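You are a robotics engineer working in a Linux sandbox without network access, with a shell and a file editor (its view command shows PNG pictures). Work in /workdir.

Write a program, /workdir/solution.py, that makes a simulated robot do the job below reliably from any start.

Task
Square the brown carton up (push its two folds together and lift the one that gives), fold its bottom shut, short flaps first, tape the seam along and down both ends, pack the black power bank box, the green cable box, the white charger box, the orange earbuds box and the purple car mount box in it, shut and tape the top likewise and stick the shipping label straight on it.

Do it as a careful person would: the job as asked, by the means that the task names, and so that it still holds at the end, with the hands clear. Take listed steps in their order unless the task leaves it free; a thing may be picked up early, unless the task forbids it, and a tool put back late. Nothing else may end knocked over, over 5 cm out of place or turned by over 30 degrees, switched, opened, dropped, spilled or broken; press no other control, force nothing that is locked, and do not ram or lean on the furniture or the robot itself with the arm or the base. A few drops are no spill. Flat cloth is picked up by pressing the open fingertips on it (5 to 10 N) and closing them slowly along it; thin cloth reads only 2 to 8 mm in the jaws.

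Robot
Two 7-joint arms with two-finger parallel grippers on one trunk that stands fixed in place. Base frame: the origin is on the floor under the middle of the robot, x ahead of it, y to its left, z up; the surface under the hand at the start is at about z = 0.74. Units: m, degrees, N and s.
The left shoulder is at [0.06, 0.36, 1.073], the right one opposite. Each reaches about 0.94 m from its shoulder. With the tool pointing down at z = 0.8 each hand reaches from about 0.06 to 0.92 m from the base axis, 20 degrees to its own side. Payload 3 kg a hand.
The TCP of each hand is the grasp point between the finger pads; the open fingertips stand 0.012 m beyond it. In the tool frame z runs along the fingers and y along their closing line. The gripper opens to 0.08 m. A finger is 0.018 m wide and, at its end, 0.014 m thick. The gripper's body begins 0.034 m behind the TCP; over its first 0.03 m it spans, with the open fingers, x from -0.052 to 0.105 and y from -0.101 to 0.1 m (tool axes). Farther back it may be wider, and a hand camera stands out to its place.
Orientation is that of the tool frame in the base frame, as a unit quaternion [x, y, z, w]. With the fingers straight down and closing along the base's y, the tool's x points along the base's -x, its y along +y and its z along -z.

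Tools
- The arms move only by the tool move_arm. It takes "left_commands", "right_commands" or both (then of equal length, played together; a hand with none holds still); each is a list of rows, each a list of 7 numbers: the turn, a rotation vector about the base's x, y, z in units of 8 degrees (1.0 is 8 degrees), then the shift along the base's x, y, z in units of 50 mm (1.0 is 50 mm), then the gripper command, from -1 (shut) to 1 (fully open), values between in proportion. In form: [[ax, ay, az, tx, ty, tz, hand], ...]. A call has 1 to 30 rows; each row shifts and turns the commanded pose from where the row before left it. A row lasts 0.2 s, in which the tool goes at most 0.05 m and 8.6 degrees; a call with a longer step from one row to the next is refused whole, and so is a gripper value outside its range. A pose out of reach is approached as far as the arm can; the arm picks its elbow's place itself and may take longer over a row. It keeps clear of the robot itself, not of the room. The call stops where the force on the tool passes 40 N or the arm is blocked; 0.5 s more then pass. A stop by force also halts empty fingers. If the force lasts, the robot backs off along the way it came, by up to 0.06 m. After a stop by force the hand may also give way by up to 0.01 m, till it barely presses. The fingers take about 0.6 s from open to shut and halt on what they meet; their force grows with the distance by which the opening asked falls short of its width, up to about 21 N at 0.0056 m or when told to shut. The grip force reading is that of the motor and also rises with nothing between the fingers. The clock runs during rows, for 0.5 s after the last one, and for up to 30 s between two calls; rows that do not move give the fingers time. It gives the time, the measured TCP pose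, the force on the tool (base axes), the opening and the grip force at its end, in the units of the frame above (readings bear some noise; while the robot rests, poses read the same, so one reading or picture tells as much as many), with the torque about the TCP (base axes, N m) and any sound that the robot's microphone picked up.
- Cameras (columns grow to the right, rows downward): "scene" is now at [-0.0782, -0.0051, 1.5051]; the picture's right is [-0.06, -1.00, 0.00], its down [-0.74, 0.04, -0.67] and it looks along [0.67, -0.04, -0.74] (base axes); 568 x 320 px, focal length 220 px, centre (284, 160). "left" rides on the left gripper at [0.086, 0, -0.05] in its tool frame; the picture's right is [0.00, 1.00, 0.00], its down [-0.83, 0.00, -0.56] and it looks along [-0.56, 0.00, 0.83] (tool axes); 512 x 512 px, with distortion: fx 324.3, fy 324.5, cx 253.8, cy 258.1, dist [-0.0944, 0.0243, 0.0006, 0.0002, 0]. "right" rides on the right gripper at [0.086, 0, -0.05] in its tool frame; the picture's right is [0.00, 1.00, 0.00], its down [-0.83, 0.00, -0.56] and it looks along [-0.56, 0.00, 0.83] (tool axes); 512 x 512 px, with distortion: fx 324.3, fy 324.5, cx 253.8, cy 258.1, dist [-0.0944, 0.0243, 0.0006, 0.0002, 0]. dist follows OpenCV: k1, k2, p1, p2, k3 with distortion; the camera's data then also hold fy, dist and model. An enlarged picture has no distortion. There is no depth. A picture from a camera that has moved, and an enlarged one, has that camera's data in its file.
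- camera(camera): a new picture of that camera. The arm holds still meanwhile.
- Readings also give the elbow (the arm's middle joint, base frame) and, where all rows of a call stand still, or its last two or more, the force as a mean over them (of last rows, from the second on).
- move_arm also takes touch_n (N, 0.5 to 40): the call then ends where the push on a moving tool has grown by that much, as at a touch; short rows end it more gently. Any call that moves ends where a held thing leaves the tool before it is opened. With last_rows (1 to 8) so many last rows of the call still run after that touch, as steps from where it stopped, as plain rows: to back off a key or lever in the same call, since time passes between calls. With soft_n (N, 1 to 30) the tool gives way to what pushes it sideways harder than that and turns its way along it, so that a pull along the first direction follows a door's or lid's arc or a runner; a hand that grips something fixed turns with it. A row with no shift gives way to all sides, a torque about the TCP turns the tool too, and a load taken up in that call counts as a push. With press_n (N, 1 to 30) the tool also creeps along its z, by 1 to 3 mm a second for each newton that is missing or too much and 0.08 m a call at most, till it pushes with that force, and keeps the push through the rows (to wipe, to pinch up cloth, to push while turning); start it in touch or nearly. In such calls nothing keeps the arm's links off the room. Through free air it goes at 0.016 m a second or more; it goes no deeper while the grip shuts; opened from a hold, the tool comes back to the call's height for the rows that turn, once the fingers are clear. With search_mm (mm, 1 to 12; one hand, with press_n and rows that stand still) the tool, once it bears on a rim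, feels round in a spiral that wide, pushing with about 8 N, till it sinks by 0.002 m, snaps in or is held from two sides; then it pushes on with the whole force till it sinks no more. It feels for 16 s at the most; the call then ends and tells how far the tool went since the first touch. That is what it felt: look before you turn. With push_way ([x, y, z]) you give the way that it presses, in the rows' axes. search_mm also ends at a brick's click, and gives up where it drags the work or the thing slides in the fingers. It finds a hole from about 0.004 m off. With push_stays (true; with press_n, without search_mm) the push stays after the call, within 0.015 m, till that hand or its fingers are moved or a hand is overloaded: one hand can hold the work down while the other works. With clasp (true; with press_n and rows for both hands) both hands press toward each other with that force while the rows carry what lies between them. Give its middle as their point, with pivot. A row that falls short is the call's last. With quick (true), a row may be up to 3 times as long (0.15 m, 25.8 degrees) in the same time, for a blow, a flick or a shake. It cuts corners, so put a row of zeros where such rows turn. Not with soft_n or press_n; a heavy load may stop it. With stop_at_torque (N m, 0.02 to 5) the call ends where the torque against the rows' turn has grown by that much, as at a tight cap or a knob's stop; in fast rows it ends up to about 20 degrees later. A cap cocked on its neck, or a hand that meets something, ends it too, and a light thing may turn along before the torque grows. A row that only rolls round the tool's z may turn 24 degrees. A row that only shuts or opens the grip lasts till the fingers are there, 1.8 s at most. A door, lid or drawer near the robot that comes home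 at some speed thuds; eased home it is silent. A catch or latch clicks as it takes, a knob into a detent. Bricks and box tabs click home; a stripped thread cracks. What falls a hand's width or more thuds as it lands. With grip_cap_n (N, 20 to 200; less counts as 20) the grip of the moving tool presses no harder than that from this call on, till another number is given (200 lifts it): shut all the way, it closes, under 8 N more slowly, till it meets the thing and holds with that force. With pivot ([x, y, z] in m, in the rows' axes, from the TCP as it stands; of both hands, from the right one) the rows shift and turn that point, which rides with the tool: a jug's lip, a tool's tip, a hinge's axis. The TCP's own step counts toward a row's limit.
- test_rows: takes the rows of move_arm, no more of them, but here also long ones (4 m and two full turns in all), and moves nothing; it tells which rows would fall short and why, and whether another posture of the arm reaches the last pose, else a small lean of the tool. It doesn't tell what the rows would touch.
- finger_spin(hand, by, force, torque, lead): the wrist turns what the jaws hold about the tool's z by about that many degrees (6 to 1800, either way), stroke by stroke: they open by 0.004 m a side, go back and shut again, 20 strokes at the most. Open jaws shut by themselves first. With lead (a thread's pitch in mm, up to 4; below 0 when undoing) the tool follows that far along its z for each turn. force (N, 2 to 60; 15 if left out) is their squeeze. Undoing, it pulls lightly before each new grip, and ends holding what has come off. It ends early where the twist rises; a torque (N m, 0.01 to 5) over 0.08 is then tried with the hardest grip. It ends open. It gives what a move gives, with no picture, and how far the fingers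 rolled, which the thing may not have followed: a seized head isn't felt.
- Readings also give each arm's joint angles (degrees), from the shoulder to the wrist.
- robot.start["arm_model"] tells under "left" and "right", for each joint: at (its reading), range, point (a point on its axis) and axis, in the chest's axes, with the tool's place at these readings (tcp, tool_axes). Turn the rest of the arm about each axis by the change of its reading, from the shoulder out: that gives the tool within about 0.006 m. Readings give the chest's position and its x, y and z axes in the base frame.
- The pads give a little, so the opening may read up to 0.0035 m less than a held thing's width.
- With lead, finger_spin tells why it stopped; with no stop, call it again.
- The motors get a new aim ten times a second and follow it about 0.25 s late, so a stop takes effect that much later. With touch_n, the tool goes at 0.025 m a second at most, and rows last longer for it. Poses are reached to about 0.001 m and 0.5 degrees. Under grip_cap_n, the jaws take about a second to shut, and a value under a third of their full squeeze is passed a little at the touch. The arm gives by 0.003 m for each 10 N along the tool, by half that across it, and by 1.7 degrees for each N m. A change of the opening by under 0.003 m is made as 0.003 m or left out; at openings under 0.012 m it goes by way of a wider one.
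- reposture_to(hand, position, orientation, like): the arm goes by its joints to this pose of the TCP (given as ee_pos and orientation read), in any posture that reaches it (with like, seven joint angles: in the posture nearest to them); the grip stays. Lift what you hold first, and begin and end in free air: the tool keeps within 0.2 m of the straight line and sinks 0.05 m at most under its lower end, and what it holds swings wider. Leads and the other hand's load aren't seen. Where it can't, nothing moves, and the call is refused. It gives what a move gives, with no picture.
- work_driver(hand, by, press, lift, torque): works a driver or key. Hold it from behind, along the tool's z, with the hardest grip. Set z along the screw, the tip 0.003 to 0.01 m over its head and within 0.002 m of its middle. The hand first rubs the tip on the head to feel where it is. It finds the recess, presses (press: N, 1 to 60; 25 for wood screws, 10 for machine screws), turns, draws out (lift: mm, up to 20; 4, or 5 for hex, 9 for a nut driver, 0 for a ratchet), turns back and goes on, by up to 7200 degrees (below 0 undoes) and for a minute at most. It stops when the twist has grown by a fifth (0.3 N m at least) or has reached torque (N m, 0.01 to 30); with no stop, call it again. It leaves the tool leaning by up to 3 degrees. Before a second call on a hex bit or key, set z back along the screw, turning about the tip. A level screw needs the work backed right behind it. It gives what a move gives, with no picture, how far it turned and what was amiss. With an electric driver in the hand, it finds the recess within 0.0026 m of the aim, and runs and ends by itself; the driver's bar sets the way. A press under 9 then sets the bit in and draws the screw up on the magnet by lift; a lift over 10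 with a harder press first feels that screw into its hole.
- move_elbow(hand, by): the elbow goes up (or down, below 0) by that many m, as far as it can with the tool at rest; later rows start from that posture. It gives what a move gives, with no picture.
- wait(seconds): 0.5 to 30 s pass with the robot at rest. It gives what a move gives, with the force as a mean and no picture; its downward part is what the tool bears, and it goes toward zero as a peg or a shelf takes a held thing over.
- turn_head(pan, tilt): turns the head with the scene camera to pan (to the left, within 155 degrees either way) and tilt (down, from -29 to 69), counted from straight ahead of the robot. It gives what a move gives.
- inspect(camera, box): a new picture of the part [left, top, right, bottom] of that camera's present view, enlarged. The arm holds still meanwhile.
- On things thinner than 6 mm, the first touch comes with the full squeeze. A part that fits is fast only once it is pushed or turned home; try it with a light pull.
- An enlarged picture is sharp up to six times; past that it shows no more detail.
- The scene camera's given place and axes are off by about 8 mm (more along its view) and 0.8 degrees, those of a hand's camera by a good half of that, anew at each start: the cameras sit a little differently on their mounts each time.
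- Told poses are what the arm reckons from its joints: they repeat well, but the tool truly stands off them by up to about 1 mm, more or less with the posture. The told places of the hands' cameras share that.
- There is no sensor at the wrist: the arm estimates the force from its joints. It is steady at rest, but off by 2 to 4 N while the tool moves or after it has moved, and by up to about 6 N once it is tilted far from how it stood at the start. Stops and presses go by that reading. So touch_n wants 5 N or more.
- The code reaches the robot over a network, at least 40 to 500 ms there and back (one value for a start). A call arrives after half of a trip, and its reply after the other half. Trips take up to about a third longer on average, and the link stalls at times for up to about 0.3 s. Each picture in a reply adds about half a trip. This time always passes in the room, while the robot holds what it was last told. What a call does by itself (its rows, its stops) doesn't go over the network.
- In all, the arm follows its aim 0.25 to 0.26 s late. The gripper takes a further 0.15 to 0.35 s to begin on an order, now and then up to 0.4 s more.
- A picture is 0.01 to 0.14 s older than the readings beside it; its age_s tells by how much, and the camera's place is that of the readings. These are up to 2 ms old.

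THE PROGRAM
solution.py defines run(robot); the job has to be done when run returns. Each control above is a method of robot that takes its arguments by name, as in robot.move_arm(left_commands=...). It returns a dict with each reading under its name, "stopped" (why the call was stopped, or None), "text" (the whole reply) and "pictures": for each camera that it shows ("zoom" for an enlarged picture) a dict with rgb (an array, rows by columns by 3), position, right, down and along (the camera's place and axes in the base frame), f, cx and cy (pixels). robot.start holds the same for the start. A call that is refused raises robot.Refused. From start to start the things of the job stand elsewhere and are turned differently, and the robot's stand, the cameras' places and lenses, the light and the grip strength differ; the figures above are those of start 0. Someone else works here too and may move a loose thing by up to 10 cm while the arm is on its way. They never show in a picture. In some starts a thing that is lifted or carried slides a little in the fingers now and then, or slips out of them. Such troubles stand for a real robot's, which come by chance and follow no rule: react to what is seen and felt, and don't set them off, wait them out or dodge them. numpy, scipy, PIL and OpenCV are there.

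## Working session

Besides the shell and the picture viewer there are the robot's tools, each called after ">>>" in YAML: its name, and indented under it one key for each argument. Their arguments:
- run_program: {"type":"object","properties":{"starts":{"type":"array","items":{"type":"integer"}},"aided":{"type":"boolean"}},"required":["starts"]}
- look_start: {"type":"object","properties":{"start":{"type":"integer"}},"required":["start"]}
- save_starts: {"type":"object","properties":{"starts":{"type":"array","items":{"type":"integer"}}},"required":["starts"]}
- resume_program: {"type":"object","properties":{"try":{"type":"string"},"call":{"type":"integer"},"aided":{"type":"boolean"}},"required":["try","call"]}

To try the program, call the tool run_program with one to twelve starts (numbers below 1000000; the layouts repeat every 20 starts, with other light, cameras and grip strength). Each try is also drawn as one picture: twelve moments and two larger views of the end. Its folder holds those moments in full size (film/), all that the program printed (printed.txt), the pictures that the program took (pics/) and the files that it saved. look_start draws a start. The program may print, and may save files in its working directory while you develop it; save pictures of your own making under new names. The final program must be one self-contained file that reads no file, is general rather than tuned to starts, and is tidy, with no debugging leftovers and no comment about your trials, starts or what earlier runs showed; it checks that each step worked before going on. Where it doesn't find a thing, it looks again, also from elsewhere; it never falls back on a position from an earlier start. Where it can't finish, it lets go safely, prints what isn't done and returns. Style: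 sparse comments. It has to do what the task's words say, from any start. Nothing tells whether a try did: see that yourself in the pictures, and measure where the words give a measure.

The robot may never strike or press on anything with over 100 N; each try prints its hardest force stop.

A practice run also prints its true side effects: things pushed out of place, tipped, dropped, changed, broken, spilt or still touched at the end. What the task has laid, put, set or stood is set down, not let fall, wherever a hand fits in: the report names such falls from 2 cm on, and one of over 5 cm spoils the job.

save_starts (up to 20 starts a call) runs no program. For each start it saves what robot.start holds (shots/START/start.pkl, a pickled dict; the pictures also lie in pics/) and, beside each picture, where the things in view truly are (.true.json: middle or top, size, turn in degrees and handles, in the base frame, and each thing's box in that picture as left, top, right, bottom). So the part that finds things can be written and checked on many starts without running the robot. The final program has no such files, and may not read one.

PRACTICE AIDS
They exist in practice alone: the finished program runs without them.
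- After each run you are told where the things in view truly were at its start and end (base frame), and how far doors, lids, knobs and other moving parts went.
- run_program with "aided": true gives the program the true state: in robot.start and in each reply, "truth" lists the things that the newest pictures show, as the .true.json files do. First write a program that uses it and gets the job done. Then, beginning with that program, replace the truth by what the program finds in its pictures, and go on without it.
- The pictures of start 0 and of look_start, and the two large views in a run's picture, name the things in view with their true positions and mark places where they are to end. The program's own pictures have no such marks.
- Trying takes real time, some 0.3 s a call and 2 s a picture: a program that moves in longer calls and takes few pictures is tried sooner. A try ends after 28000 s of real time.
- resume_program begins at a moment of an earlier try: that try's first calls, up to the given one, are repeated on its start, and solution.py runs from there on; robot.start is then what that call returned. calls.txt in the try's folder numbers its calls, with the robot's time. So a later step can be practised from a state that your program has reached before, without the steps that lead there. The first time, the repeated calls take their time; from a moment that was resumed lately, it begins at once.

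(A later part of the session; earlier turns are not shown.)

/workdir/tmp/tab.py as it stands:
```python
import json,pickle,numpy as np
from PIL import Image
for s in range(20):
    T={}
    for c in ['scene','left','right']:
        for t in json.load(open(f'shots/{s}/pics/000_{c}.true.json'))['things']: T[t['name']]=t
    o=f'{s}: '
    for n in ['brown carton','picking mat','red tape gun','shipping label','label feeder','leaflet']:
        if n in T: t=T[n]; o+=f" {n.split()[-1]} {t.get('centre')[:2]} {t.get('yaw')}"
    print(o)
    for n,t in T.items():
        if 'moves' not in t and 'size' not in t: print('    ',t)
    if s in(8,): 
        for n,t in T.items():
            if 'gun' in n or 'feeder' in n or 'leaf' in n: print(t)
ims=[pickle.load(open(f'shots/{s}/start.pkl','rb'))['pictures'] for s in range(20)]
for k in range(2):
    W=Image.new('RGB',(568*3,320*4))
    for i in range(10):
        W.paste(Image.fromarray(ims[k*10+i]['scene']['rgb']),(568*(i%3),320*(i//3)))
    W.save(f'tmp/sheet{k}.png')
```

```bash
cd /workdir; cat dev/core.py
```

```text
import pickle, time
import numpy as np
from scipy.spatial.transform import Rotation
from PIL import Image

TABLE = 0.74
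HANDS = ('left', 'right')
X, Y, Z = np.eye(3)

def unit(v):
    v = np.asarray(v, float)
    return v / np.linalg.norm(v)

def turn(axis, degrees):
    return Rotation.from_rotvec(unit(axis) * np.radians(degrees)).as_matrix()

def rotvec(R):
    return Rotation.from_matrix(R).as_rotvec(degrees=True)

def pose(p=(0, 0, 0), R=np.eye(3)):
    T = np.eye(4)
    T[:3, :3], T[:3, 3] = R, p
    return T

def aim(z, x):
    """Tool axes with the fingers along z and the camera's side toward x."""
    z = unit(z)
    x = unit(np.asarray(x, float) - z * np.dot(x, z))
    return np.column_stack([x, np.cross(z, x), z])

def at(T, p):
    return np.asarray(p, float) @ T[:3, :3].T + T[:3, 3]

def shifted(T, d):
    return pose(T[:3, 3] + d, T[:3, :3])

def about(point, axis, degrees):
    R = turn(axis, degrees)
    return pose(point - R @ point, R)

sind, cosd = (lambda a: np.sin(np.radians(a))), (lambda a: np.cos(np.radians(a)))
inv = np.linalg.inv
DOWN = aim(-Z, -X)

class Stuck(Exception):
    pass

class Arm:
    REST = np.array([0, 15, 15, 120, 20, 65, -45.])
    WEIGHT = np.array([1, 0.3, 1.5, 0.2, 0.35, 0.5, 0.1])

    def __init__(self, model, chest):
        self.zero, self.range = np.array(model['at']), np.array(model['range'])
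        self.points = at(chest, model['point'])
        self.axes = [chest[:3, :3] @ unit(a) for a in model['axis']]
        self.tool = chest @ pose(model['tcp'], Rotation.from_matrix(np.array(model['tool_axes']).T).as_matrix())

    def chain(self, q):
        T, points, axes = np.eye(4), [], []
        for p, a, d in zip(self.points, self.axes, q - self.zero):
            points.append(at(T, p))
            axes.append(T[:3, :3] @ a)
            T = T @ about(p, a, d)
        return T @ self.tool, np.array(points), np.array(axes)

    def solve(self, goal, seed, steps=60):
        q = np.array(seed, float)
        for _ in range(steps):
            T, points, axes = self.chain(q)
            miss = np.r_[goal[:3, 3] - T[:3, 3], 0.2 * np.radians(rotvec(goal[:3, :3] @ T[:3, :3].T))]
            J = np.vstack([np.cross(axes, T[:3, 3] - points).T, 0.2 * axes.T])
            free = np.linalg.svd(J)[2][-1]
            step = J.T @ np.linalg.solve(J @ J.T + 2e-4 * np.eye(6), miss)
            step += 0.5 * free * (free @ (self.WEIGHT * np.radians(self.REST - q)))
            q = np.clip(q + np.degrees(step) * min(1, 0.4 / np.abs(step).max()), self.range[:, 0] + 3, self.range[:, 1] - 3)
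            if np.abs(step).max() < 2e-3:
                break
        return q, np.linalg.norm(miss)

    def posture(self, goal):
        tries = [self.solve(goal, [0, 20, 20, 120, bend, 65, roll]) for bend in (10, 70) for roll in (-150, -45, 60)]
        return min(tries, key=lambda t: 1e7 * max(t[1] - 0.002, 0) + self.WEIGHT @ (t[0] - self.REST) ** 2)

class Rig:
    def __init__(self, robot):
        self.robot, self.now = robot, robot.start
        self.cmd = {h: self.tcp(h) for h in HANDS}
        self.opening = {h: 0.08 for h in HANDS}
        self.calls = 0
        self.truth = {}
        self.verbose = True
        self.model()
        self.note(robot.start)

    def model(self):
        s = self.robot.start
        if 'arm_model' not in s:
            s = pickle.load(open('/workdir/shots/0/start.pkl', 'rb'))
        chest = pose(s['chest position'], np.array(s['chest axes']).T)
        self.arms = {h: Arm(s['arm_model'][h], chest) for h in HANDS}

    def swing(self, h, goal, over=None):
        """Poses up to a height, across while the wrist turns as its joints would, and down to the goal."""
        arm, begin = self.arms[h], self.cmd[h]
        q0 = np.array(self.now[h + '_joint angles'])
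        q1, miss = arm.posture(goal)
        if miss > 0.01:
            raise Stuck(f'a pose is out of the {h} arm\'s reach')
        a, b = begin[:3, 3].copy(), goal[:3, 3].copy()
        a[2], b[2] = max(a[2], over or 0), max(b[2], over or 0)
        way = [pose(a + t * (b - a), arm.chain(q0 + t * (q1 - q0))[0][:3, :3]) for t in np.arange(1, 6) / 6]
        return [pose(a, begin[:3, :3])] + way + [pose(b, goal[:3, :3]), goal]

    def go(self, left=None, right=None, over=None, **opts):
        return self.move(*[None if T is None else self.swing(h, T, over) for h, T in zip(HANDS, (left, right))], **opts)

    def note(self, r):
        for t in r.get('truth') or []:
            self.truth[t['name']] = dict(t, call=self.calls)

    def call(self, name, **kw):
        r = getattr(self.robot, name)(**kw)
        self.calls += 1
        if 'left_ee_pos' in r:
            self.now = r
        self.note(r)
        return r

    def tcp(self, h):
        return pose(self.now[h + '_ee_pos'], Rotation.from_quat(self.now[h + '_orientation']).as_matrix())

    def force(self, h):
        return np.array(self.now[h + '_contact_force'])

    def gap(self, h):
        return self.now[h + '_finger_gap']

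    def move(self, left=None, right=None, speed=0.22, spin=38, grip=None, rest=0, tag='', **opts):
        ways = {h: (w if isinstance(w, list) else [w]) for h, w in zip(HANDS, (left, right)) if w is not None}
        self.opening.update(grip or {})
        for h in grip or {}:
            ways.setdefault(h, [self.cmd[h]])
        count = max(map(len, ways.values()))
        rows, ends = {h: [] for h in ways}, {h: [] for h in ways}
        last = {h: self.cmd[h] for h in ways}
        for i in range(count):
            goal = {h: w[min(i, len(w) - 1)] for h, w in ways.items()}
            step = {h: (goal[h][:3, 3] - last[h][:3, 3], rotvec(goal[h][:3, :3] @ last[h][:3, :3].T)) for h in ways}
            n = max(int(np.ceil(max(np.linalg.norm(d) / speed, np.linalg.norm(w) / spin, 0.01) / 0.2 - 1e-6)) for d, w in step.values())
            for h, (d, w) in step.items():
                rows[h] += [[*(w / n / 8), *(d / n / 0.05), self.opening[h] / 0.04 - 1]] * n
            last = goal
        for h in ways:
            rows[h] += [[0.0] * 6 + [self.opening[h] / 0.04 - 1]] * rest
        total = len(next(iter(rows.values())))
        for k in range(0, total, 30):
            r = self.call('move_arm', **{h + '_commands': [[float(v) for v in row] for row in rows[h][k:k + 30]] for h in ways}, **opts)
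            short = [k for k in r if 'out of reach' in k]
            if r['stopped'] or short:
                break
        for h in ways:
            self.cmd[h] = self.tcp(h) if r['stopped'] or short or 'press_n' in opts else last[h]
        if self.verbose:
            o = f"#{self.calls} t{r['time']:.0f} {tag}"
            for h in ways:
                T = self.tcp(h)
                e = np.round((T[:3, 3] - last[h][:3, 3]) * 1000).astype(int)
                o += f" | {h[0]} {np.round(T[:3, 3], 3).tolist()} e{e.tolist()} {np.linalg.norm(rotvec(T[:3, :3] @ last[h][:3, :3].T)):.0f}d F{self.force(h).tolist()} g{self.gap(h) * 1000:.1f}/{self.now[h + '_grasp_force']:.0f}"
            extra = {k: str(v)[:90] for k, v in r.items() if not k.startswith(('left_', 'right_', 'chest', 'head', 'left joints', 'right joints', 'stopped in', 'stops so')) and k not in ('time', 'text', 'pictures', 'truth') and v}
            print(o, extra or '')
        if short:
            self.joints()
            raise Stuck(r[short[0]])
        if r['stopped'] and 'touch_n' not in opts and self.strict:
            self.joints()
            raise Stuck(r['stopped'])
        return r['stopped']

    strict = True

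    def grip(self, rest=0, **openings):
        return self.move(grip=openings, rest=rest)

    def sync(self):
        self.call('wait', seconds=0.5)
        self.cmd = {h: self.tcp(h) for h in HANDS}

    def joints(self):
        print('   joints', *[np.round(self.now[h + '_joint angles']).astype(int).tolist() for h in HANDS])

    def shot(self, cam, name=None, box=None):
        r = self.call('camera', camera=cam) if box is None else self.call('inspect', camera=cam, box=[int(b) for b in box])
        p = list(r['pictures'].values())[0]
        if name:
            Image.fromarray(p['rgb']).save(name + '.png')
        return p

    def lookpose(self, cam, target, down):
        cam = np.array(cam, float); a = unit(np.array(target) - cam)
        dn = unit(np.array(down, float) - a * (np.dot(down, a))); r = np.cross(dn, a)
        R = np.array([r, dn, a]).T @ np.array([[0, 1, 0], [-.827, 0, -.562], [-.562, 0, .827]])
        R = Rotation.from_matrix(R).as_matrix()
        return pose(cam - R @ [0.086, 0, -0.05], R)

    def peek(self, name, centre, half=0.25):
        from vis0 import project
        cam = self.robot.start['pictures'].get('scene') if not hasattr(self, 'scene') else self.scene
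        self.scene = {k: v for k, v in cam.items() if k != 'rgb'}
        c = project(cam, centre); s = half * cam['f'] / np.linalg.norm(centre - cam['position'])
        return self.shot('scene', name, [max(0, c[0] - s * 1.775), max(0, c[1] - s), min(568, c[0] + s * 1.775), min(320, c[1] + s)])

    def carton(self):
        o = ''
        for n, t in self.truth.items():
            if n.startswith('brown') and t['call'] == self.calls:
                s = ''.join(w[0] for w in n.split()[2:]) if 'back' not in n else 'B' + ''.join(w[0] for w in n.split()[3:])
                o += f" {s}={t['now']:.0f}" if 'now' in t else f" [{s} {t.get('centre', t.get('top'))} y{t.get('yaw')} t{t.get('tilt')}]"
        print('   carton', o)

    def save(self, name):
        pickle.dump({k: v for k, v in self.__dict__.items() if k not in ('robot', 'arms')}, open(f'ck_{name}.pkl', 'wb'))
        print(f'== checkpoint {name} call {self.calls}')

    def load(self, run, name):
        self.__dict__.update(pickle.load(open(f'/workdir/runs/{run}/ck_{name}.pkl', 'rb')))

def true_gun(b):
    t = b.truth['red tape gun']; T = b.tcp('right')
    c, h = np.array(t['centre']), np.array(t['handles'][0])
    v = T[:3, 1] * b.__dict__.get('vsign', 1)
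    u = unit(c - h - 0.0164 * v); v = unit(v - u * (u @ v))
    G = pose(c, np.column_stack([u, v, np.cross(u, v)]))
    g = inv(G) @ T
    print('   grasp in gun', np.round(g[:3, 3], 4), 'droop', round(np.degrees(np.arcsin(g[0, 2])), 1), 'twist', round(np.degrees(np.arcsin(g[0, 1])), 1), 'roller', np.round(at(G, [0.1415, -0.0505, 0]), 3), t['tilt'], t['call'] == b.calls)
    return g
```

```bash
cd /workdir; cat dev/job.py; cat solution.py
```

```text
from core import *

GUN_GRASP = pose([-0.04, -0.0164, 0.006], DOWN)
GUN_HELD = pose([-0.04, -0.0167, 0.007], turn(Y, -21.5) @ DOWN)
ROLLER = np.array([0.1415, -0.0505, 0])

class Job(Rig):
    def sounds(self):
        return self.now.get('heard') or ''

    def locate(self, z):
        self.peek(None, self.K[:3, 3], 0.2)
        t = self.truth['brown carton inside']
        self.K = pose([*t['top'][:2], z], turn(Z, (t['yaw'] + 90) % 180 - 90))
        self.carton()

    def gun(self, x, z, lean, yaw=0):
        R = turn(Z, yaw) @ np.column_stack([-Z, X, -Y]) @ turn(Z, -lean)
        return self.K @ pose([x, 0, z], R) @ pose(-ROLLER) @ GUN_HELD

    def roll(self, *way, speed=0.03, spin=20):
        self.move(right=[self.gun(*w) for w in way], speed=speed, spin=spin, rest=3, tag=str(np.round(way[-1], 4).tolist()))
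        return self.sounds()

    def push(self, h):
        return self.K[:3, :3].T @ np.array(self.now.get(h + '_mean force', self.now[h + '_contact_force']))

    def hold_flaps(self, x=-0.04):
        def hold(z): return self.K @ pose([x, 0, z + 0.012], DOWN)
        self.go(left=hold(0.07), over=1.05, grip=dict(left=0.056))
        self.move(hold(0.05), speed=0.1)
        for a, opening in ((55, 0.044), (65, 0.034), (78, 0.024)):
            self.move(hold(0.068 * cosd(a) + 0.002), grip=dict(left=opening), speed=0.05)
        self.move(hold(-0.002), speed=0.04, rest=3)

    def take_gun(self, G):
        self.go(right=shifted(G @ GUN_GRASP, 0.1 * Z), over=1.05, grip=dict(right=0.05))
        self.move(right=G @ GUN_GRASP, speed=0.1)
        self.grip(right=0, rest=5)
        self.move(right=shifted(G @ GUN_GRASP, 0.1 * Z), speed=0.1, rest=3)
        self.move(right=shifted(G @ GUN_GRASP, 0.3 * Z))

    def return_gun(self, G):
        self.go(right=shifted(G @ GUN_HELD, 0.1 * Z), over=1.1)
        self.move(right=shifted(G @ GUN_HELD, 0.012 * Z), speed=0.1)
        self.move(right=G @ GUN_HELD, speed=0.03, rest=3)
        self.grip(right=0.05, rest=3)
        self.move(right=shifted(G @ GUN_HELD, 0.12 * Z), speed=0.1)

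    def far_leg(self):
        for lean in (32, 36, 38):
            self.roll((0.145, -0.05, lean, -3), speed=0.1)
            heard = self.roll((0.117, -0.05, lean, -3))
            for k in range(1, 6):
                x, z = 0.117 - 0.0012 * k, -0.05 + 0.0025 * k
                heard += self.roll((x, z, lean, 3 if k % 2 else -3), spin=6)
                if 'rip' in heard:
                    break
            if 'rip' in heard:
                break
            self.roll((0.145, z, lean))
        self.roll((0.111, z + 0.012, lean), (0.111, -0.005, 22), (0.11, 0.022, 15))
        self.roll((0.098, 0.022, 15))
        free = self.push('right')[2]
        z = 0.016
        while z > 0.002:
            self.roll((0.098, z, 15))
            short = 5.5 - (self.push('right')[2] - free)
            if short < 1:
                break
            z -= min(0.002, short / 2500)
        self.roll((0.06, z, 12))
        return z

    def drag(self, by, z):
        d = self.K[:3, :3] @ (by * X)
        self.roll((0.06, z + 0.008, 12))
        self.move(shifted(self.cmd['left'], d), shifted(self.cmd['right'], d), speed=0.05, rest=2)
        self.K = shifted(self.K, d)

    def side_press(self):
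        def press(z): return self.K @ pose([0, 0.062, z + 0.004], aim([0, -sind(25), -cosd(25)], Y)) @ pose(-0.012 * Z)
        self.move(shifted(self.cmd['left'], 0.04 * Z), speed=0.08)
        self.move(shifted(self.cmd['left'], self.K[:3, :3] @ [-0.03, 0.2, 0.04]))
        self.locate(self.K[2, 3])
        self.go(left=shifted(press(0.05), self.K[:3, :3] @ (0.1 * Y)), grip=dict(left=0.07))
        self.move(press(0.03))
        self.move(press(-0.005), speed=0.05, rest=3)

    def near_leg(self, z):
        dz = z - 0.009
        self.roll((0.06, z, 12))
        self.roll(*[(0.06 - 0.15 * t, z - 0.001 * t, 12 - 57 * t) for t in np.arange(1, 9) / 8], speed=0.04)
        self.roll((-0.11, 0.006, -60), (-0.122, 0.004, -70), (-0.126 - dz, 0, -76), (-0.125 - dz, -0.008, -78))
        x = -0.123 - dz
        self.roll((x, -0.012, -78, 2.5), (x, -0.014, -78, -2.5), (x, -0.016, -78), spin=6)
        self.roll((x + 0.003, -0.03, -72), (x + 0.006, -0.045, -62), (x + 0.008, -0.056, -55))
        for lean in (-46, -40, -34, -28):
            if 'snap' in self.roll((x + 0.008, -0.056, lean)):
                break
        self.roll((-0.15, -0.056, -45), (-0.15, 0.06, -35), speed=0.1)
import sys; sys.path.insert(0,'/workdir/dev')
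from job import *
def run(robot):
    b=Job(robot); b.load('033_start0','longs'); b.strict=False
    b.K=pose([0.543,-0.009,0.917]); G=pose([0.6,-0.319,0.769],turn(Z,11))
    b.hold_flaps(); b.take_gun(G)
    b.move(None,b.gun(0.16,0.05,15)); b.save('gun')
    z=b.far_leg(); b.shot('right'); true_gun(b)
    b.drag(0.08,z); b.side_press(); b.save('side')
    b.near_leg(z); b.shot('right'); true_gun(b); b.save('cut')
    b.move(shifted(b.cmd['left'],[0,0.05,0.1])); b.return_gun(G); b.save('taped')
    b.peek('h',b.K[:3,3]-[0,0,0.03],0.11); b.carton()
```

```bash
cd /workdir/runs; ls; for r in 007 008 018 022; do echo "=== $r"; cat ${r}_start0/solution.py; done
```

```text
002_start1
003_start0
004_start0
005_start0
006_start17
007_start0
008_start0
009_start0
010_start0
011_start0
012_start0
013_start0
014_start0
015_start0
016_start0
017_start0
018_start0
019_start0
020_start0
021_start0
022_start0
023_start0
024_start0
025_start0
026_start0
027_start0
028_start0
029_start0
030_start0
031_start0
032_start0
033_start0
034_start0
035_start0
036_start0
037_start0
038_start0
039_start0
040_start0
041_start0
042_start0
043_start0
044_start0
045_start0
046_start0
047_start0
048_start0
049_start0
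=== 007
import sys; sys.path.insert(0,'/workdir/dev')
from core import *
def run(robot):
    b=Rig(robot)
    t=b.truth['brown carton']
    C=pose([t['centre'][0],t['centre'][1],TABLE],turn(Z,t['yaw']+90))
    L=lambda y,z,tilt=0: C@pose([0,y,z+0.012],turn(X,-tilt)@aim(-Z,Y))
    R=lambda y,z,tilt=0: C@pose([0,y,z+0.012],turn(X,tilt)@aim(-Z,-Y))
    b.move(L(0.13,0.12),R(-0.28,0.12),grip=dict(left=0.04,right=0.04)); b.joints()
    b.move(L(0.128,0.002),R(-0.278,0.002,-4),speed=0.1,rest=2)
    b.peek('a0',C[:3,3],0.35)
    b.move(L(0.119,0.002),speed=0.02)
    b.move(None,R(-0.26,0.002,-4),speed=0.02,touch_n=6)
    y0=at(inv(C),b.tcp('right')[:3,3])[1]; print('y0',y0)
    b.save('sq0')
    for th in [5,10,20,30,45]:
        a=np.radians(th)
        b.move(None,R(y0+0.152*(1-np.cos(a))+0.001,0.002+0.15*(np.sin(a)-0.035)-0.0001*th,-4),speed=0.05,rest=2)
        if th in(10,45): b.peek(f'a{th}',C[:3,3],0.35); b.carton()
    b.save('sq45')
    b.move(None,shifted(b.cmd['right'],[0,-0.06,0]),speed=0.05,rest=2)
    b.peek('b',C[:3,3],0.35); b.carton()
=== 008
import sys; sys.path.insert(0,'/workdir/dev')
from core import *
def run(robot):
    b=Rig(robot); b.load('007_start0','sq0')
    C=pose([0.542,0.046,TABLE],turn(Z,-1))
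    sd,cd=lambda a:np.sin(np.radians(a)),lambda a:np.cos(np.radians(a))
    def hands(th,ps,fl=None):
        B=np.array([0,-0.108,0.0])
        Lf=B+0.218*np.array([0,cd(ps),sd(ps)])+[0,0,0.004]; Rf=B+0.149*np.array([0,-cd(th-ps),sd(th-ps)])+[0,0,0.003]
        fl=max(0,th-ps-36) if fl is None else fl; fr=max(0,ps-33)
        return (C@pose(Lf,turn(X,-fl)@aim(-Z,Y))@pose([0.009,0,-0.009]), C@pose(Rf,turn(X,fr)@aim(-Z,-Y))@pose([0.009,0,-0.006]))
    def run_(ths,**k):
        H=[hands(t,max(0,(t-28)*50/94)) for t in ths]
        b.move([h[0] for h in H],[h[1] for h in H],speed=0.06,rest=2,tag=str(ths[-1]),**k)
    run_([4,8,12,16,20]); run_([25,30,35,40]); run_([45,50,55,60]); b.peek('a60',C[:3,3]+[0,0,.08],0.2); b.carton()
    run_([66,72,78,84,90]); b.peek('a90',C[:3,3]+[0,0,.08],0.2); b.carton()
    b.save('sq90')
    run_([98,106,114,122]); b.peek('a122',C[:3,3]+[0,0,.08],0.2); b.carton()
    b.save('sq122')
    for th,ps in [(110,45),(100,38),(92,30),(90,20)]:
        l,r=hands(th,ps); b.move(l,r,speed=0.06,rest=2,tag=str(th))
    b.peek('b',C[:3,3]+[0,0,.08],0.2); b.carton()
    b.move(shifted(l,[0,0.05,0.01]),shifted(r,[0,-0.05,0]),speed=0.03,rest=2)
    b.peek('c',C[:3,3]+[0,0,.08],0.2); b.carton()
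    b.save('sqd')
=== 018
import sys; sys.path.insert(0,'/workdir/dev')
from core import *
def run(robot):
    b=Rig(robot); b.load('008_start0','sq90')
    def hands(th,ps,s):
        C=pose([0.542,0.046+0.127*s,TABLE],turn(Z,-1+s))
        B=np.array([0,-0.108,0.0]); w=np.array([0,-cosd(th-ps),sind(th-ps)])
        Lf=B+0.218*np.array([0,cosd(ps),sind(ps)])+[0,0,0.004]; Rf=B+0.149*w+[0,0,0.003]
        fl=max(0,th-ps-38); fr=max(0,ps-36)
        return (C@pose(Lf,turn(X,-fl)@aim(-Z,Y))@pose([0.009,0,-0.009]), C@pose(Rf,turn(X,fr)@aim(-Z,-Y))@pose([0.009,0,-0.006]))
    def run_(ws,rest=2,**k):
        H=[hands(*w) for w in ws]
        b.move([h[0] for h in H],[h[1] for h in H],speed=0.07,rest=rest,tag=str(ws[-1]),**k)
    c=np.array([0.54,0,0.85])
    run_([(98,38,.1),(106,43,.2),(114,48,.3),(122,53,.4),(130,57,.5),(134,60,.5)],rest=20); b.peek('a',c,0.2); b.carton()
    b.save('sq135')
    run_([(125,63,.6),(115,67,.7),(105,71,.85),(96,74,1)]); b.peek('b',c,0.2); b.carton()
    run_([(88,76,1)]); b.peek('c',c,0.2); b.carton()
    l,r=b.cmd['left'],b.cmd['right']
    b.move(shifted(l,[0,0.05,0.0]),shifted(r,[0,-0.03,0.0]),speed=0.03,rest=2)
    b.peek('d',c,0.2); b.carton(); b.joints()
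    b.save('sqd')
=== 022
import sys; sys.path.insert(0,'/workdir/dev')
from core import *
def run(robot):
    b=Rig(robot); b.load('018_start0','sqd')
    c=np.array([0.54,0,0.87])
    def hand(side,p,out):
        return pose(np.array(p)+side*Y*(0.0787+out+0.012),aim(-side*Y,-X))
    def both(K,ol,orr):
        return K@hand(1,[-0.005,0,0.048],ol),K@hand(-1,[-0.005,0,0.042],orr)
    K=pose([0.542,-0.015,TABLE+0.114])
    l,r=both(K,0.11,0.03)
    b.move([shifted(b.cmd['left'],[0,0.04,0.02]),shifted(l,[0,0,0.05]),l],[shifted(b.cmd['right'],[0,-0.01,0.14]),shifted(r,[0,0,0.05]),r]); b.joints()
    b.peek('a',c,0.2); b.carton()
    b.move(*both(K,0.004,0.004),speed=0.05,rest=2)
    b.move(*both(K,-0.004,-0.004),speed=0.02,rest=3)
    b.peek('b',c,0.2); b.carton()
    W=[both(pose([0.542,-0.015,TABLE+0.114*cosd(a)+0.127*sind(a)+0.015],turn(Y,a)),-0.004,-0.004) for a in np.arange(0,91,7.5)]
    b.move([w[0] for w in W],[w[1] for w in W],speed=0.1,rest=2); b.peek('d',c,0.2); b.carton(); b.joints()
    K=pose([0.542,-0.015,TABLE+0.127],turn(Y,90))
    b.move(*both(K,-0.004,-0.004),speed=0.03,rest=3)
    b.move(*both(K,0.04,0.04),speed=0.04,rest=3); b.peek('e',c,0.2); b.carton()
    b.save('stood')
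    for n,t in b.truth.items():
        if n.startswith('brown') and t['call']==b.calls: print(n[13:],t.get('centre'),t.get('pivot'))
```

```bash
cd /workdir/runs; for r in 031 033 034; do echo "=== $r"; cat ${r}_start0/solution.py; done; echo; cat 049_start0/printed.txt | cut -c1-260 | head -60
```

```text
=== 031
import sys; sys.path.insert(0,'/workdir/dev')
from core import *
def run(robot):
    b=Rig(robot); b.load('022_start0','stood'); b.strict=False
    c=np.array([0.54,0,0.92])
    K=pose([0.542,-0.013,0.913])
    def pair(x,z): return [K@pose([s*x,0,z+0.012],aim(-Z,s*Y)) for s in (1,-1)]
    def way(*xz,**k):
        W=[pair(*p) for p in xz]; return b.move([w[0] for w in W],[w[1] for w in W],tag=str(xz[-1]),**k)
    def see(n): b.peek(n,c,0.2); b.carton()
    b.go(*pair(0.142,0.1),over=1.06,grip=dict(left=0,right=0)); b.joints()
    way((0.142,0.062),(0.131,0.062),speed=0.1)
    for g in (0.02,0.04,0.06,0.08): b.move(*pair(0.131,0.062),grip=dict(left=g,right=g))
    see('a')
    way((0.118,0.05),(0.108,0.035),(0.108,0.015),speed=0.05,rest=2); see('b')
    way((0.118,0.005),(0.127,0.0),(0.127,-0.015),speed=0.05,rest=2); see('c')
    b.save('mid')
    way((0.127,-0.03),speed=0.03,rest=10,touch_n=20); see('d')
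    way((0.127,0.07)); see('e'); b.call('wait',seconds=5); see('f')
    b.save('shorts')
=== 033
import sys; sys.path.insert(0,'/workdir/dev')
from core import *
def run(robot):
    b=Rig(robot); b.load('031_start0','mid'); b.strict=False; b.verbose=True
    c=np.array([0.54,0,0.92])
    K=pose([0.544,-0.012,0.913])
    def pair(x,z): return [K@pose([s*x,0,z+0.012],aim(-Z,s*Y)) for s in (1,-1)]
    def way(*xz,**k):
        W=[pair(*p) for p in xz]; return b.move([w[0] for w in W],[w[1] for w in W],tag=str(xz[-1]),**k)
    def see(n): b.peek(n,c,0.2); b.carton()
    way((0.127,-0.033),(0.135,-0.035),speed=0.03,rest=3); see('a')
    way((0.14,-0.035),speed=0.03,rest=5); see('b')
    way((0.127,-0.03),(0.127,0.07)); see('c')
    b.save('shorts')
    K=pose([0.545,-0.012,0.917])
    def side(s,a,r,out=0,tilt=45):
        n=s*Y*cosd(a)+Z*sind(a); p=s*Y*(0.077-r*sind(a))+Z*r*cosd(a)+n*(0.002+out+0.009*abs(cosd(a+tilt)))
        return K@pose(p,aim(-Z*cosd(tilt)-s*Y*sind(tilt),s*Y))@pose([0,0,-0.012])
    def way(*xz,**k):
        W=[[side(s,*p) for s in (1,-1)] for p in xz]; return b.move([w[0] for w in W],[w[1] for w in W],tag=str(xz[-1]),**k)
    l,r=b.cmd['left'],b.cmd['right']
    b.move([shifted(l,[0,0,0.07]),shifted(l,[-0.03,0.15,0.07])],[shifted(r,[0,0,0.07]),shifted(r,[0.03,-0.15,0.07])],grip=dict(left=0.06,right=0.06))
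    b.go(side(1,0,0.06,0.03),side(-1,0,0.06,0.03)); b.joints()
    way((0,0.06),(15,0.06),(30,0.06),speed=0.04,rest=3); see('d')
    if way((45,0.06),(60,0.06),speed=0.04,rest=3): return
    see('e')
    way((75,0.06),(90,0.06),speed=0.04,rest=10); see('f')
    b.save('pressed')
    way((70,0.06),(45,0.06),(30,0.06,0.05)); see('g')
    b.save('longs')
=== 034
import sys; sys.path.insert(0,'/workdir/dev')
from core import *
def run(robot):
    b=Rig(robot); b.load('033_start0','longs'); b.strict=False
    c=np.array([0.54,0,0.92])
    def see(n,c=c,h=0.2): b.peek(n,c,h); b.carton()
    K=pose([0.543,-0.011,0.917])
    G=pose([0.6,-0.319,0.769],turn(Z,11))
    g=pose([-0.04,-0.0164,0.006],DOWN)
    def hold(z): return K@pose([-0.085,0,z+0.012],DOWN)
    b.go(hold(0.07),shifted(G@g,[0,0,0.1]),over=1.05,grip=dict(left=0.056,right=0.05)); b.joints()
    b.move(hold(0.05),G@g,speed=0.1)
    for a,op in ((55,0.044),(65,0.034),(78,0.024)):
        b.move(hold(0.068*cosd(a)+0.002),grip=dict(left=op),speed=0.05)
    b.move(hold(-0.001),speed=0.04,grip=dict(right=0),rest=5); see('a')
    b.move(None,shifted(G@g,[0,0,0.1]),speed=0.1,rest=3)
    b.move(None,shifted(G@g,[0,0,0.3]))
    b.shot('right'); g=true_gun(b)
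    def gun(x,z,n):
        R=np.column_stack([-Z,X,-Y])@turn(Z,-n)
        return K@pose([x,0,z],R)@pose([-0.1415,0.0505,0])@g
    b.move(None,gun(0.16,0.05,10),rest=3); b.joints()
    b.shot('right'); g=true_gun(b)
    b.move(None,gun(0.14,-0.05,10),rest=3); see('b'); true_gun(b)
    b.save('wall')
    b.move(None,gun(0.1235,-0.05,10),speed=0.03,rest=5); b.shot('right'); true_gun(b); b.carton()
    W=[gun(0.1235,-0.005,10)]+[gun(0.112+0.0115*cosd(a),-0.001+0.012*sind(a),10) for a in (0,30,60,90)]
    b.move(None,W,speed=0.03,rest=2); see('c'); true_gun(b)
    b.move(None,gun(0.03,0.011,10),speed=0.03,rest=2); see('d'); true_gun(b)
    b.save('top')
    b.move(None,gun(0.03,0.05,10),speed=0.03,rest=2); see('e',h=0.12); b.shot('left','f')
    print(b.now['text'][-600:]); print(b.truth.keys())

#59 t103  | l [0.503, -0.007, 1.001] e[0, 2, 2] 0d F[0.8, -0.9, 0.3] g56.0/0 
#60 t104  | l [0.503, -0.007, 0.98] e[0, 2, 1] 0d F[0.3, -1.9, 1.2] g56.0/0 
#61 t106  | l [0.503, -0.006, 0.971] e[0, 3, 1] 0d F[2.0, -1.6, 3.2] g44.2/1 
#62 t107  | l [0.504, -0.007, 0.965] e[1, 2, 5] 1d F[2.3, 2.0, 8.2] g34.5/0 
#63 t108  | l [0.505, -0.007, 0.954] e[2, 2, 9] 3d F[0.8, 2.4, 23.6] g24.3/0 
#64 t110  | l [0.508, -0.006, 0.939] e[5, 3, 12] 4d F[3.2, -2.3, 6.5] g24.8/0 {'stopped': 'stopped in row 5 (left hand): the force on the tool passed its limit at 40 N (the readings'}
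#65 t115  | r [0.565, -0.347, 0.871] e[1, -4, -4] 1d F[-0.4, 0.1, 0.0] g50.0/0 
#66 t116  | r [0.566, -0.347, 0.776] e[2, -4, 1] 1d F[-0.5, 0.2, -1.0] g50.0/0 {'stopped': 'stopped in row 5 (right hand): the force on the tool passed its limit at 40 N (the reading'}
#67 t119  | r [0.566, -0.347, 0.776] e[0, 0, 0] 0d F[-0.5, 1.3, -0.3] g22.0/21 
#68 t121  | r [0.563, -0.342, 0.876] e[-1, 0, 0] 0d F[0.2, 0.2, -4.1] g22.0/21 
#69 t123  | r [0.562, -0.342, 1.075] e[-1, 0, 0] 0d F[-0.3, 0.4, -4.4] g22.0/21 
#70 t127  | r [0.782, -0.016, 1.133] e[0, 0, -1] 1d F[-0.1, 0.1, -3.6] g22.0/20 
== checkpoint gun call 70
#71 t130 [0.145, -0.05, 32.0, -3.0] | r [0.812, -0.022, 1.002] e[-1, 1, -1] 0d F[0.7, -0.1, -4.2] g22.0/21 
#72 t132 [0.117, -0.05, 32.0, -3.0] | r [0.786, -0.023, 1.003] e[1, -1, 0] 1d F[5.3, 1.0, -4.4] g22.5/21 
#73 t134 [0.1158, -0.0475, 32.0, 3.0] | r [0.785, -0.01, 1.005] e[1, -1, -1] 1d F[3.3, 0.9, -4.3] g22.7/21 
#74 t137 [0.1146, -0.045, 32.0, -3.0] | r [0.783, -0.023, 1.007] e[1, -1, -1] 1d F[2.4, 0.5, -3.4] g22.7/21 
#75 t139 [0.1134, -0.0425, 32.0, 3.0] | r [0.783, -0.01, 1.01] e[2, -1, 0] 1d F[4.5, -0.3, -3.0] g23.0/21 
#76 t141 [0.1122, -0.04, 32.0, -3.0] | r [0.78, -0.023, 1.012] e[0, -1, -1] 1d F[3.7, 1.4, -4.7] g23.0/21 
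#77 t144 [0.111, -0.0375, 32.0, 3.0] | r [0.78, -0.01, 1.014] e[1, -1, -1] 1d F[4.5, 0.0, -4.8] g23.2/20 {'heard': 'rip'}
#78 t149 [0.11, 0.022, 15.0] | r [0.732, -0.016, 1.104] e[0, 0, -2] 0d F[1.6, -0.1, -4.1] g23.0/21 {'heard': 'rip'}
#79 t150 [0.098, 0.022, 15.0] | r [0.72, -0.016, 1.105] e[0, 0, -1] 1d F[4.5, 0.4, -3.3] g23.5/21 
#80 t152 [0.098, 0.016, 15.0] | r [0.721, -0.016, 1.1] e[0, 0, 0] 1d F[4.1, 0.5, -1.8] g23.5/21 
#81 t153 [0.098, 0.0143, 15.0] | r [0.721, -0.016, 1.099] e[0, 0, 2] 1d F[4.4, 0.4, 0.7] g23.5/21 
#82 t155 [0.098, 0.0136, 15.0] | r [0.721, -0.016, 1.1] e[1, 0, 2] 1d F[4.7, 0.3, 2.8] g23.5/21 
#83 t158 [0.06, 0.0136, 12.0] | r [0.675, -0.016, 1.107] e[1, 0, 5] 2d F[6.4, 1.1, 9.9] g28.3/21 
   grasp in gun [-0.0385 -0.0158  0.0089] droop 17.7 twist 17.0 roller [ 0.662 -0.016  0.924] 87 True
#85 t159 [0.06, 0.0216, 12.0] | r [0.674, -0.016, 1.108] e[0, -1, -1] 1d F[4.5, 1.0, -5.2] g28.3/21 
#86 t162  | l [0.587, -0.007, 0.941] e[-1, -1, 3] 1d F[-1.3, -0.3, 8.0] g24.5/0 | r [0.753, -0.016, 1.108] e[-1, 0, -1] 1d F[1.8, 1.5, -3.8] g26.2/21 
#87 t163  | l [0.588, -0.006, 0.979] e[0, 0, 0] 1d F[2.7, -0.2, 3.5] g24.5/0 
#88 t165  | l [0.558, 0.193, 1.019] e[0, 0, 0] 0d F[2.4, -1.4, 1.5] g24.5/0 
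   carton  [ [0.578, 0.061, 0.866] y-179.0 t90] [i [0.579, -0.016, 0.911] y-179.0 tNone] Bbf=47 lbf=93 fbf=47 lw=90 rw=90 rbf=89
#90 t170  | l [0.576, 0.151, 0.982] e[0, 0, 0] 0d F[1.9, 0.2, 1.9] g69.5/0 
#91 t171  | l [0.578, 0.051, 0.962] e[0, 0, 0] 0d F[0.6, -0.1, 2.7] g69.5/0 
#92 t173  | l [0.578, 0.05, 0.938] e[0, -1, 11] 0d F[-3.6, -1.5, 29.3] g70.0/1 
== checkpoint side call 92
#93 t176 [0.06, 0.0136, 12.0] | r [0.711, -0.021, 1.111] e[1, 0, 10] 2d F[6.6, 1.3, 16.1] g27.5/21 
#95 t188 [-0.09, 0.0126, -45.0] | r [0.384, -0.025, 1.08] e[-1, 1, -1] 0d F[0.5, 1.9, -3.2] g22.0/21 
#96 t195 [-0.1296, -0.008, -78.0] | r [0.277, -0.028, 0.979] e[-2, 0, -1] 1d F[-0.3, 0.5, -3.2] g22.0/21 
#97 t198 [-0.1276, -0.016, -78.0] | r [0.279, -0.028, 0.971] e[-2, 1, -1] 0d F[-0.8, 0.9, -3.5] g22.0/21 
#98 t201 [-0.1196, -0.056, -55.0] | r [0.328, -0.027, 0.991] e[-2, 0, -1] 0d F[-2.0, 1.1, -3.3] g22.5/21 
#99 t204 [-0.1196, -0.056, -46.0] | r [0.351, -0.026, 1.01] e[-2, 1, -1] 0d F[-1.7, 1.3, -3.5] g22.5/21 
#100 t206 [-0.1196, -0.056, -40.0] | r [0.366, -0.026, 1.02] e[-3, 1, -1] 0d F[-6.9, 0.8, -3.2] g22.5/21 
#101 t208 [-0.1196, -0.056, -34.0] | r [0.382, -0.025, 1.029] e[-4, 1, -1] 1d F[-8.1, 0.4, -2.6] g22.5/20 
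#102 t210 [-0.1196, -0.056, -28.0] | r [0.4, -0.025, 1.037] e[-5, 1, 0] 1d F[-10.2, 0.5, -0.8] g22.5/21 
#103 t214 [-0.15, 0.06, -35.0] | r [0.351, -0.026, 1.144] e[-2, 1, -1] 1d F[0.4, 0.7, -3.8] g22.2/21 
   grasp in gun [-0.0441 -0.0169  0.0076] droop 16.3 twist -0.7 roller [ 0.429 -0.035  0.972] 86 True
== checkpoint cut call 104
#105 t215  | l [0.579, 0.101, 1.026] e[1, 0, -1] 0d F[1.7, -1.2, 0.3] g69.5/0 
#106 t225  | r [0.562, -0.343, 0.875] e[-2, 0, -1] 0d F[-0.2, 0.8, -4.0] g22.0/21 
#107 t227  | r [0.563, -0.342, 0.787] e[-1, 1, -1] 0d F[-0.2, 0.6, -4.8] g22.0/21 
#108 t228  | r [0.562, -0.341, 0.778] e[-2, 2, 2] 1d F[0.6, -0.6, -4.8] g22.0/21 {'stopped': 'stopped in row 4 (right hand): the force on the tool passed its limit at 40 N (the reading'}
#109 t230  | r [0.562, -0.34, 0.778] e[0, 1, 0] 0d F[0.5, -0.2, -1.1] g50.0/0 
#110 t232  | r [0.564, -0.342, 0.896] e[0, 1, 0] 1d F[-0.1, -0.3, -0.7] g50.0/0 
== checkpoint taped call 110
   carton  [ [0.575, 0.083, 0.866] y-162.0 t90] [i [0.599, 0.01, 0.911] y-162.0 tNone] Bbf=47 lbf=93 fbf=53 lw=91 rw=91 rbf=89
```

View /workdir/start0/pics/000_scene.png

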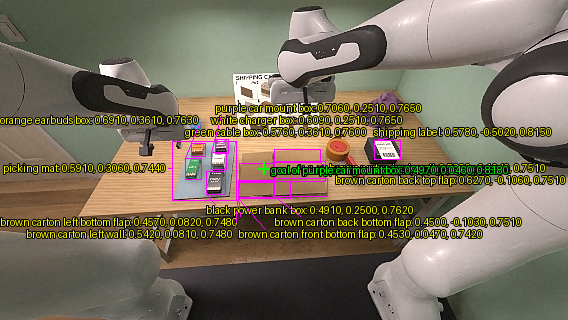

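```bash
cd /workdir/runs; cut -c1-230 031_start0/printed.txt; cut -c1-230 033_start0/printed.txt | tail -22; cd ..; python tmp/tab.py | head -30
```

```text
#32 t62  | l [0.684, -0.01, 1.025] e[0, 3, 0] 0d F[1.2, -0.9, 0.2] g0.0/16 | r [0.401, -0.014, 1.024] e[1, -1, -1] 0d F[-0.9, 0.1, -0.2] g0.0/17 
   joints [8, 39, 32, 75, -20, 72, -49] [-10, -12, 54, 134, 12, 54, -54]
#33 t63 (0.131, 0.062) | l [0.672, -0.01, 0.987] e[-1, 3, 0] 0d F[1.9, -1.0, 1.1] g0.0/16 | r [0.413, -0.013, 0.987] e[2, 0, 0] 0d F[-1.2, 0.1, -0.8] g0.0/16 
#34 t64  | l [0.672, -0.01, 0.987] e[-1, 3, 0] 0d F[3.6, -0.9, 2.4] g19.5/0 | r [0.412, -0.014, 0.987] e[1, -1, 0] 0d F[-3.2, -0.2, -1.1] g19.5/0 
#35 t65  | l [0.673, -0.01, 0.987] e[0, 3, 0] 0d F[6.9, -0.7, 0.3] g38.5/0 | r [0.411, -0.013, 0.986] e[0, 0, -1] 0d F[-4.8, -0.6, -1.2] g38.5/0 
#36 t67  | l [0.674, -0.009, 0.987] e[1, 4, 0] 1d F[7.2, -1.5, -0.1] g58.5/0 | r [0.411, -0.013, 0.987] e[0, 0, 0] 0d F[-5.2, -0.9, -1.1] g58.5/0 
#37 t68  | l [0.674, -0.009, 0.987] e[0, 4, 0] 0d F[6.8, -1.6, 0.3] g78.8/0 | r [0.41, -0.013, 0.986] e[-1, 0, -1] 0d F[-5.7, -1.0, -0.9] g78.8/0 
   carton  [ [0.544, 0.065, 0.876] y-180.0 t90] [i [0.543, -0.012, 0.92] y-180.0 tNone] Bw=90 Bbf=-0 lbf=35 fbf=-0 lw=90 ltf=0 rw=90 rbf=34
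#39 t71 (0.108, 0.015) | l [0.649, -0.011, 0.942] e[-1, 2, 2] 0d F[0.5, -1.8, 4.6] g80.0/0 | r [0.436, -0.013, 0.942] e[2, 0, 1] 1d F[1.6, 0.3, 2.8] g80.0/0 
   carton  [ [0.544, 0.064, 0.866] y180.0 t90] [i [0.544, -0.013, 0.911] y180.0 tNone] Bw=90 Bbf=-0 lbf=76 fbf=-0 lw=90 rw=90 rbf=75 rtf=0
#41 t74 (0.127, -0.015) | l [0.668, -0.011, 0.914] e[-1, 2, 4] 0d F[2.9, 0.1, 8.3] g80.0/0 | r [0.417, -0.012, 0.912] e[2, 0, 2] 1d F[-0.9, 0.4, 6.0] g80.0/0 
   carton  [ [0.544, 0.065, 0.866] y180.0 t90] [i [0.544, -0.012, 0.911] y180.0 tNone] Bbf=0 lbf=115 fbf=-0 lw=90 ltf=0 rw=90 rbf=120 rtf=0
== checkpoint mid call 42
#43 t78 (0.127, -0.03) | l [0.668, -0.011, 0.897] e[-1, 2, 2] 0d F[-0.3, 0.1, 6.0] g80.0/0 | r [0.418, -0.013, 0.896] e[3, 0, 1] 0d F[1.8, 0.7, 4.1] g80.0/0 
   carton  [ [0.544, 0.065, 0.866] y180.0 t90] [i [0.544, -0.012, 0.911] y180.0 tNone] Bw=90 lbf=137 fbf=-0 lw=90 ltf=0 rw=90 rbf=141 rtf=0
#45 t79 (0.127, 0.07) | l [0.668, -0.01, 0.995] e[-1, 2, 0] 0d F[2.0, -3.1, -0.2] g80.0/0 | r [0.417, -0.014, 0.994] e[2, -1, -1] 0d F[0.5, 0.2, -0.1] g80.0/0 
   carton  [ [0.545, 0.065, 0.866] y180.0 t90] [i [0.545, -0.012, 0.911] y180.0 tNone] Bw=90 Bbf=0 lbf=77 fbf=-0 lw=90 rw=90 rbf=79 rtf=0
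   carton  [ [0.545, 0.065, 0.866] y180.0 t90] [i [0.545, -0.012, 0.911] y180.0 tNone] Bw=90 Bbf=0 lbf=77 fbf=-0 lw=90 rw=90 rbf=79 rtf=0
== checkpoint shorts call 48
#43 t77 (0.135, -0.035) | l [0.677, -0.01, 0.89] e[-2, 2, 0] 0d F[-2.6, -0.3, 1.7] g80.0/0 | r [0.412, -0.013, 0.89] e[2, -1, 0] 0d F[4.1, 0.5, 0.4] g80.0/0 
   carton  [ [0.543, 0.064, 0.866] y-180.0 t90] [i [0.543, -0.012, 0.911] y-180.0 tNone] Bw=90 Bbf=0 lbf=156 lw=90 ltf=0 rw=90 rbf=152 rtf=0
#45 t79 (0.14, -0.035) | l [0.681, -0.01, 0.889] e[-3, 2, -1] 0d F[-2.4, -2.2, -0.4] g80.0/0 | r [0.407, -0.013, 0.89] e[3, -1, 0] 0d F[3.9, 0.8, -1.1] g80.0/0 
   carton  [ [0.542, 0.065, 0.868] y-180.0 t90] [i [0.541, -0.012, 0.912] y-180.0 tNone] Bw=90 Bbf=0 lbf=166 lw=90 ltf=0 rw=90 rbf=157 rtf=0
#47 t81 (0.127, 0.07) | l [0.671, -0.01, 0.995] e[0, 3, 0] 0d F[2.3, -0.4, -0.6] g80.0/0 | r [0.418, -0.012, 0.995] e[1, -1, 0] 0d F[-0.2, -0.4, -0.4] g80.0/0 
   carton  [ [0.543, 0.065, 0.866] y-180.0 t90] [i [0.543, -0.012, 0.911] y-180.0 tNone] Bw=90 Bbf=0 lbf=93 fbf=-0 lw=90 rw=90 rbf=89 rtf=0
== checkpoint shorts call 48
#49 t83  | l [0.64, 0.141, 1.066] e[-1, 3, 1] 0d F[1.5, -2.4, 2.6] g60.0/0 | r [0.448, -0.162, 1.065] e[1, 0, 0] 0d F[-1.5, 0.4, -0.8] g60.0/0 
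#50 t86  | l [0.544, 0.115, 0.986] e[-1, 3, 1] 0d F[1.0, -2.2, 1.7] g60.0/0 | r [0.547, -0.136, 0.985] e[2, -1, 0] 1d F[-0.7, 0.4, -0.3] g60.0/0 
   joints [-66, 34, 87, 138, 20, 27, -91] [-10, 3, 26, 133, 61, 49, -119]
#51 t90 (30, 0.06) | l [0.545, 0.051, 0.981] e[0, 4, 1] 0d F[0.5, 3.8, 4.1] g60.0/0 | r [0.547, -0.073, 0.98] e[2, -2, 0] 0d F[-1.0, -5.9, 1.9] g60.0/0 
   carton  [ [0.543, 0.065, 0.866] y-180.0 t90] [i [0.543, -0.011, 0.911] y-180.0 tNone] Bw=91 Bbf=28 Btf=0 lbf=93 fbf=27 lw=89 rw=89 rbf=89
#53 t92 (60, 0.06) | l [0.545, 0.027, 0.962] e[0, 3, 2] 0d F[1.0, 3.1, 7.1] g60.0/0 | r [0.547, -0.05, 0.961] e[2, -2, 2] 0d F[0.4, -5.5, 5.2] g60.0/0 
   carton  [ [0.543, 0.066, 0.866] y-180.0 t90] [i [0.543, -0.011, 0.911] y-180.0 tNone] Bw=91 Bbf=56 Btf=0 lbf=93 fbf=56 lw=89 rw=89 rbf=89
#55 t96 (90, 0.06) | l [0.545, 0.016, 0.937] e[0, 3, 3] 0d F[1.5, 2.0, 7.1] g60.0/0 | r [0.547, -0.039, 0.937] e[2, -2, 3] 0d F[0.5, -3.7, 4.6] g60.0/0 
   carton  [ [0.543, 0.066, 0.866] y-180.0 t90] [i [0.543, -0.011, 0.911] y-180.0 tNone] Bw=91 Bbf=87 lbf=93 fbf=87 lw=89 ftf=1 rw=89 rbf=90
== checkpoint pressed call 56
#57 t98 (30, 0.06, 0.05) | l [0.544, 0.092, 1.006] e[-1, 2, 1] 0d F[0.5, -0.7, 0.5] g60.0/0 | r [0.546, -0.114, 1.005] e[1, 0, 0] 0d F[0.0, 0.1, -0.4] g60.0/0 
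   carton  [ [0.543, 0.066, 0.866] y-180.0 t90] [i [0.543, -0.011, 0.911] y-180.0 tNone] Bw=91 Bbf=47 Btf=-0 lbf=93 fbf=47 lw=89 rw=89 rbf=89
== checkpoint longs call 58
0:  carton [0.542, 0.046] -91.0 mat [0.591, 0.306] -90.0 label [0.578, -0.502] -92.0
1:  carton [0.556, 0.015] -108.0 mat [0.527, 0.31] -97.0 gun [0.53, -0.335] 10.0 label [0.554, -0.502] -86.0
2:  carton [0.605, 0.14] -90.0 label [0.624, -0.395] -90.0
3:  carton [0.609, -0.03] -91.0 mat [0.583, 0.251] -88.0 gun [0.596, -0.371] 13.0 label [0.598, -0.551] -96.0
4:  carton [0.655, 0.14] -90.0 gun [0.68, -0.235] 10.0 label [0.674, -0.395] -90.0
5:  carton [0.476, 0.013] -89.0 mat [0.542, 0.303] -94.0 gun [0.523, -0.318] 6.0 label [0.508, -0.497] -89.0 leaflet [0.84, -0.035] -90.0
6:  carton [0.607, 0.154] -84.0 label [0.693, -0.403] -85.0
7:  carton [0.601, 0.043] -86.0 mat [0.63, 0.306] -95.0 gun [0.639, -0.301] 8.0 label [0.623, -0.502] -92.0
8:  carton [0.516, 0.012] -88.0 mat [0.581, 0.306] -97.0 gun [0.593, -0.332] 11.0 label [0.574, -0.495] -90.0 feeder [0.6, -0.495] -90.0 leaflet [0.89, -0.035] -90.0
{'name': 'red tape gun', 'centre': [0.593, -0.332, 0.769], 'size': [0.307, 0.125, 0.058], 'yaw': 11.0, 'tilt': 0, 'foot_top_z': [0.74, 0.798], 'handles': [[0.504, -0.366, 0.769]], 'box': [10, -11, 214, 299]}
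{'name': 'label feeder', 'centre': [0.6, -0.495, 0.777], 'size': [0.12, 0.118, 0.075], 'yaw': -90.0, 'tilt': 0, 'foot_top_z': [0.74, 0.815], 'box': [-15, 67, 46, 225]}
{'name': 'leaflet', 'centre': [0.89, -0.035, 0.873], 'size': [0.42, 0.193, 0.265], 'yaw': -90.0, 'tilt': 0, 'foot_top_z': [0.74, 1.005], 'box': [227, 293, 523, 528]}
9:  carton [0.553, 0.175] -111.0 gun [0.568, -0.194] 5.0 label [0.557, -0.355] -83.0
10:  carton [0.501, 0.016] -105.0 mat [0.522, 0.304] -85.0 gun [0.531, -0.335] 7.0 label [0.519, -0.503] -92.0
11:  carton [0.605, 0.09] -90.0 mat [0.635, 0.355] -90.0 label [0.624, -0.445] -90.0
12:  carton [0.467, 0.088] -93.0 gun [0.523, -0.262] 8.0 label [0.569, -0.451] -86.0 leaflet [0.84, 0.015] -90.0
13:  mat [0.485, 0.305] -90.0 gun [0.485, -0.319] 8.0 label [0.484, -0.496] -92.0 leaflet [0.79, -0.035] -90.0
     {'name': 'blue polishing cloth', 'centre': [0.758, 0.474, 0.758], 'corners': [[0.686, 0.528, 0.743], [0.757, 0.373, 0.741], [0.85, 0.42, 0.749], [0.812, 0.554, 0.741]], 'top_z': 0.798, 'own_corners': [[0.699, 0.547, 0.749], [0.737, 0.465, 0.741], [0.746, 0.419, 0.744], [0.812, 0.554, 0.741]], 'lies_open': 0.26}
14:  carton [0.538, 0.192] -106.0 mat [0.58, 0.45] -92.0 label [0.562, -0.358] -82.0 leaflet [0.89, 0.115] -90.0
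15:  carton [0.595, 0.192] -89.0 gun [0.633, -0.176] 8.0 label [0.624, -0.345] -90.0
16:  carton [0.455, 0.04] -90.0 label [0.474, -0.495] -90.0
17:  carton [0.401, 0.025] -65.0 mat [0.498, 0.307] -92.0 gun [0.499, -0.308] 12.0 label [0.479, -0.507] -83.0 leaflet [0.79, -0.035] -90.0
18:  carton [0.698, 0.043] -81.0 mat [0.69, 0.308] -88.0 gun [0.691, -0.31] 8.0 label [0.674, -0.495] -90.0
19:  carton [0.484, 0.021] -81.0 mat [0.53, 0.306] -89.0 gun [0.539, -0.305] 11.0 label [0.5, -0.502] -88.0
```

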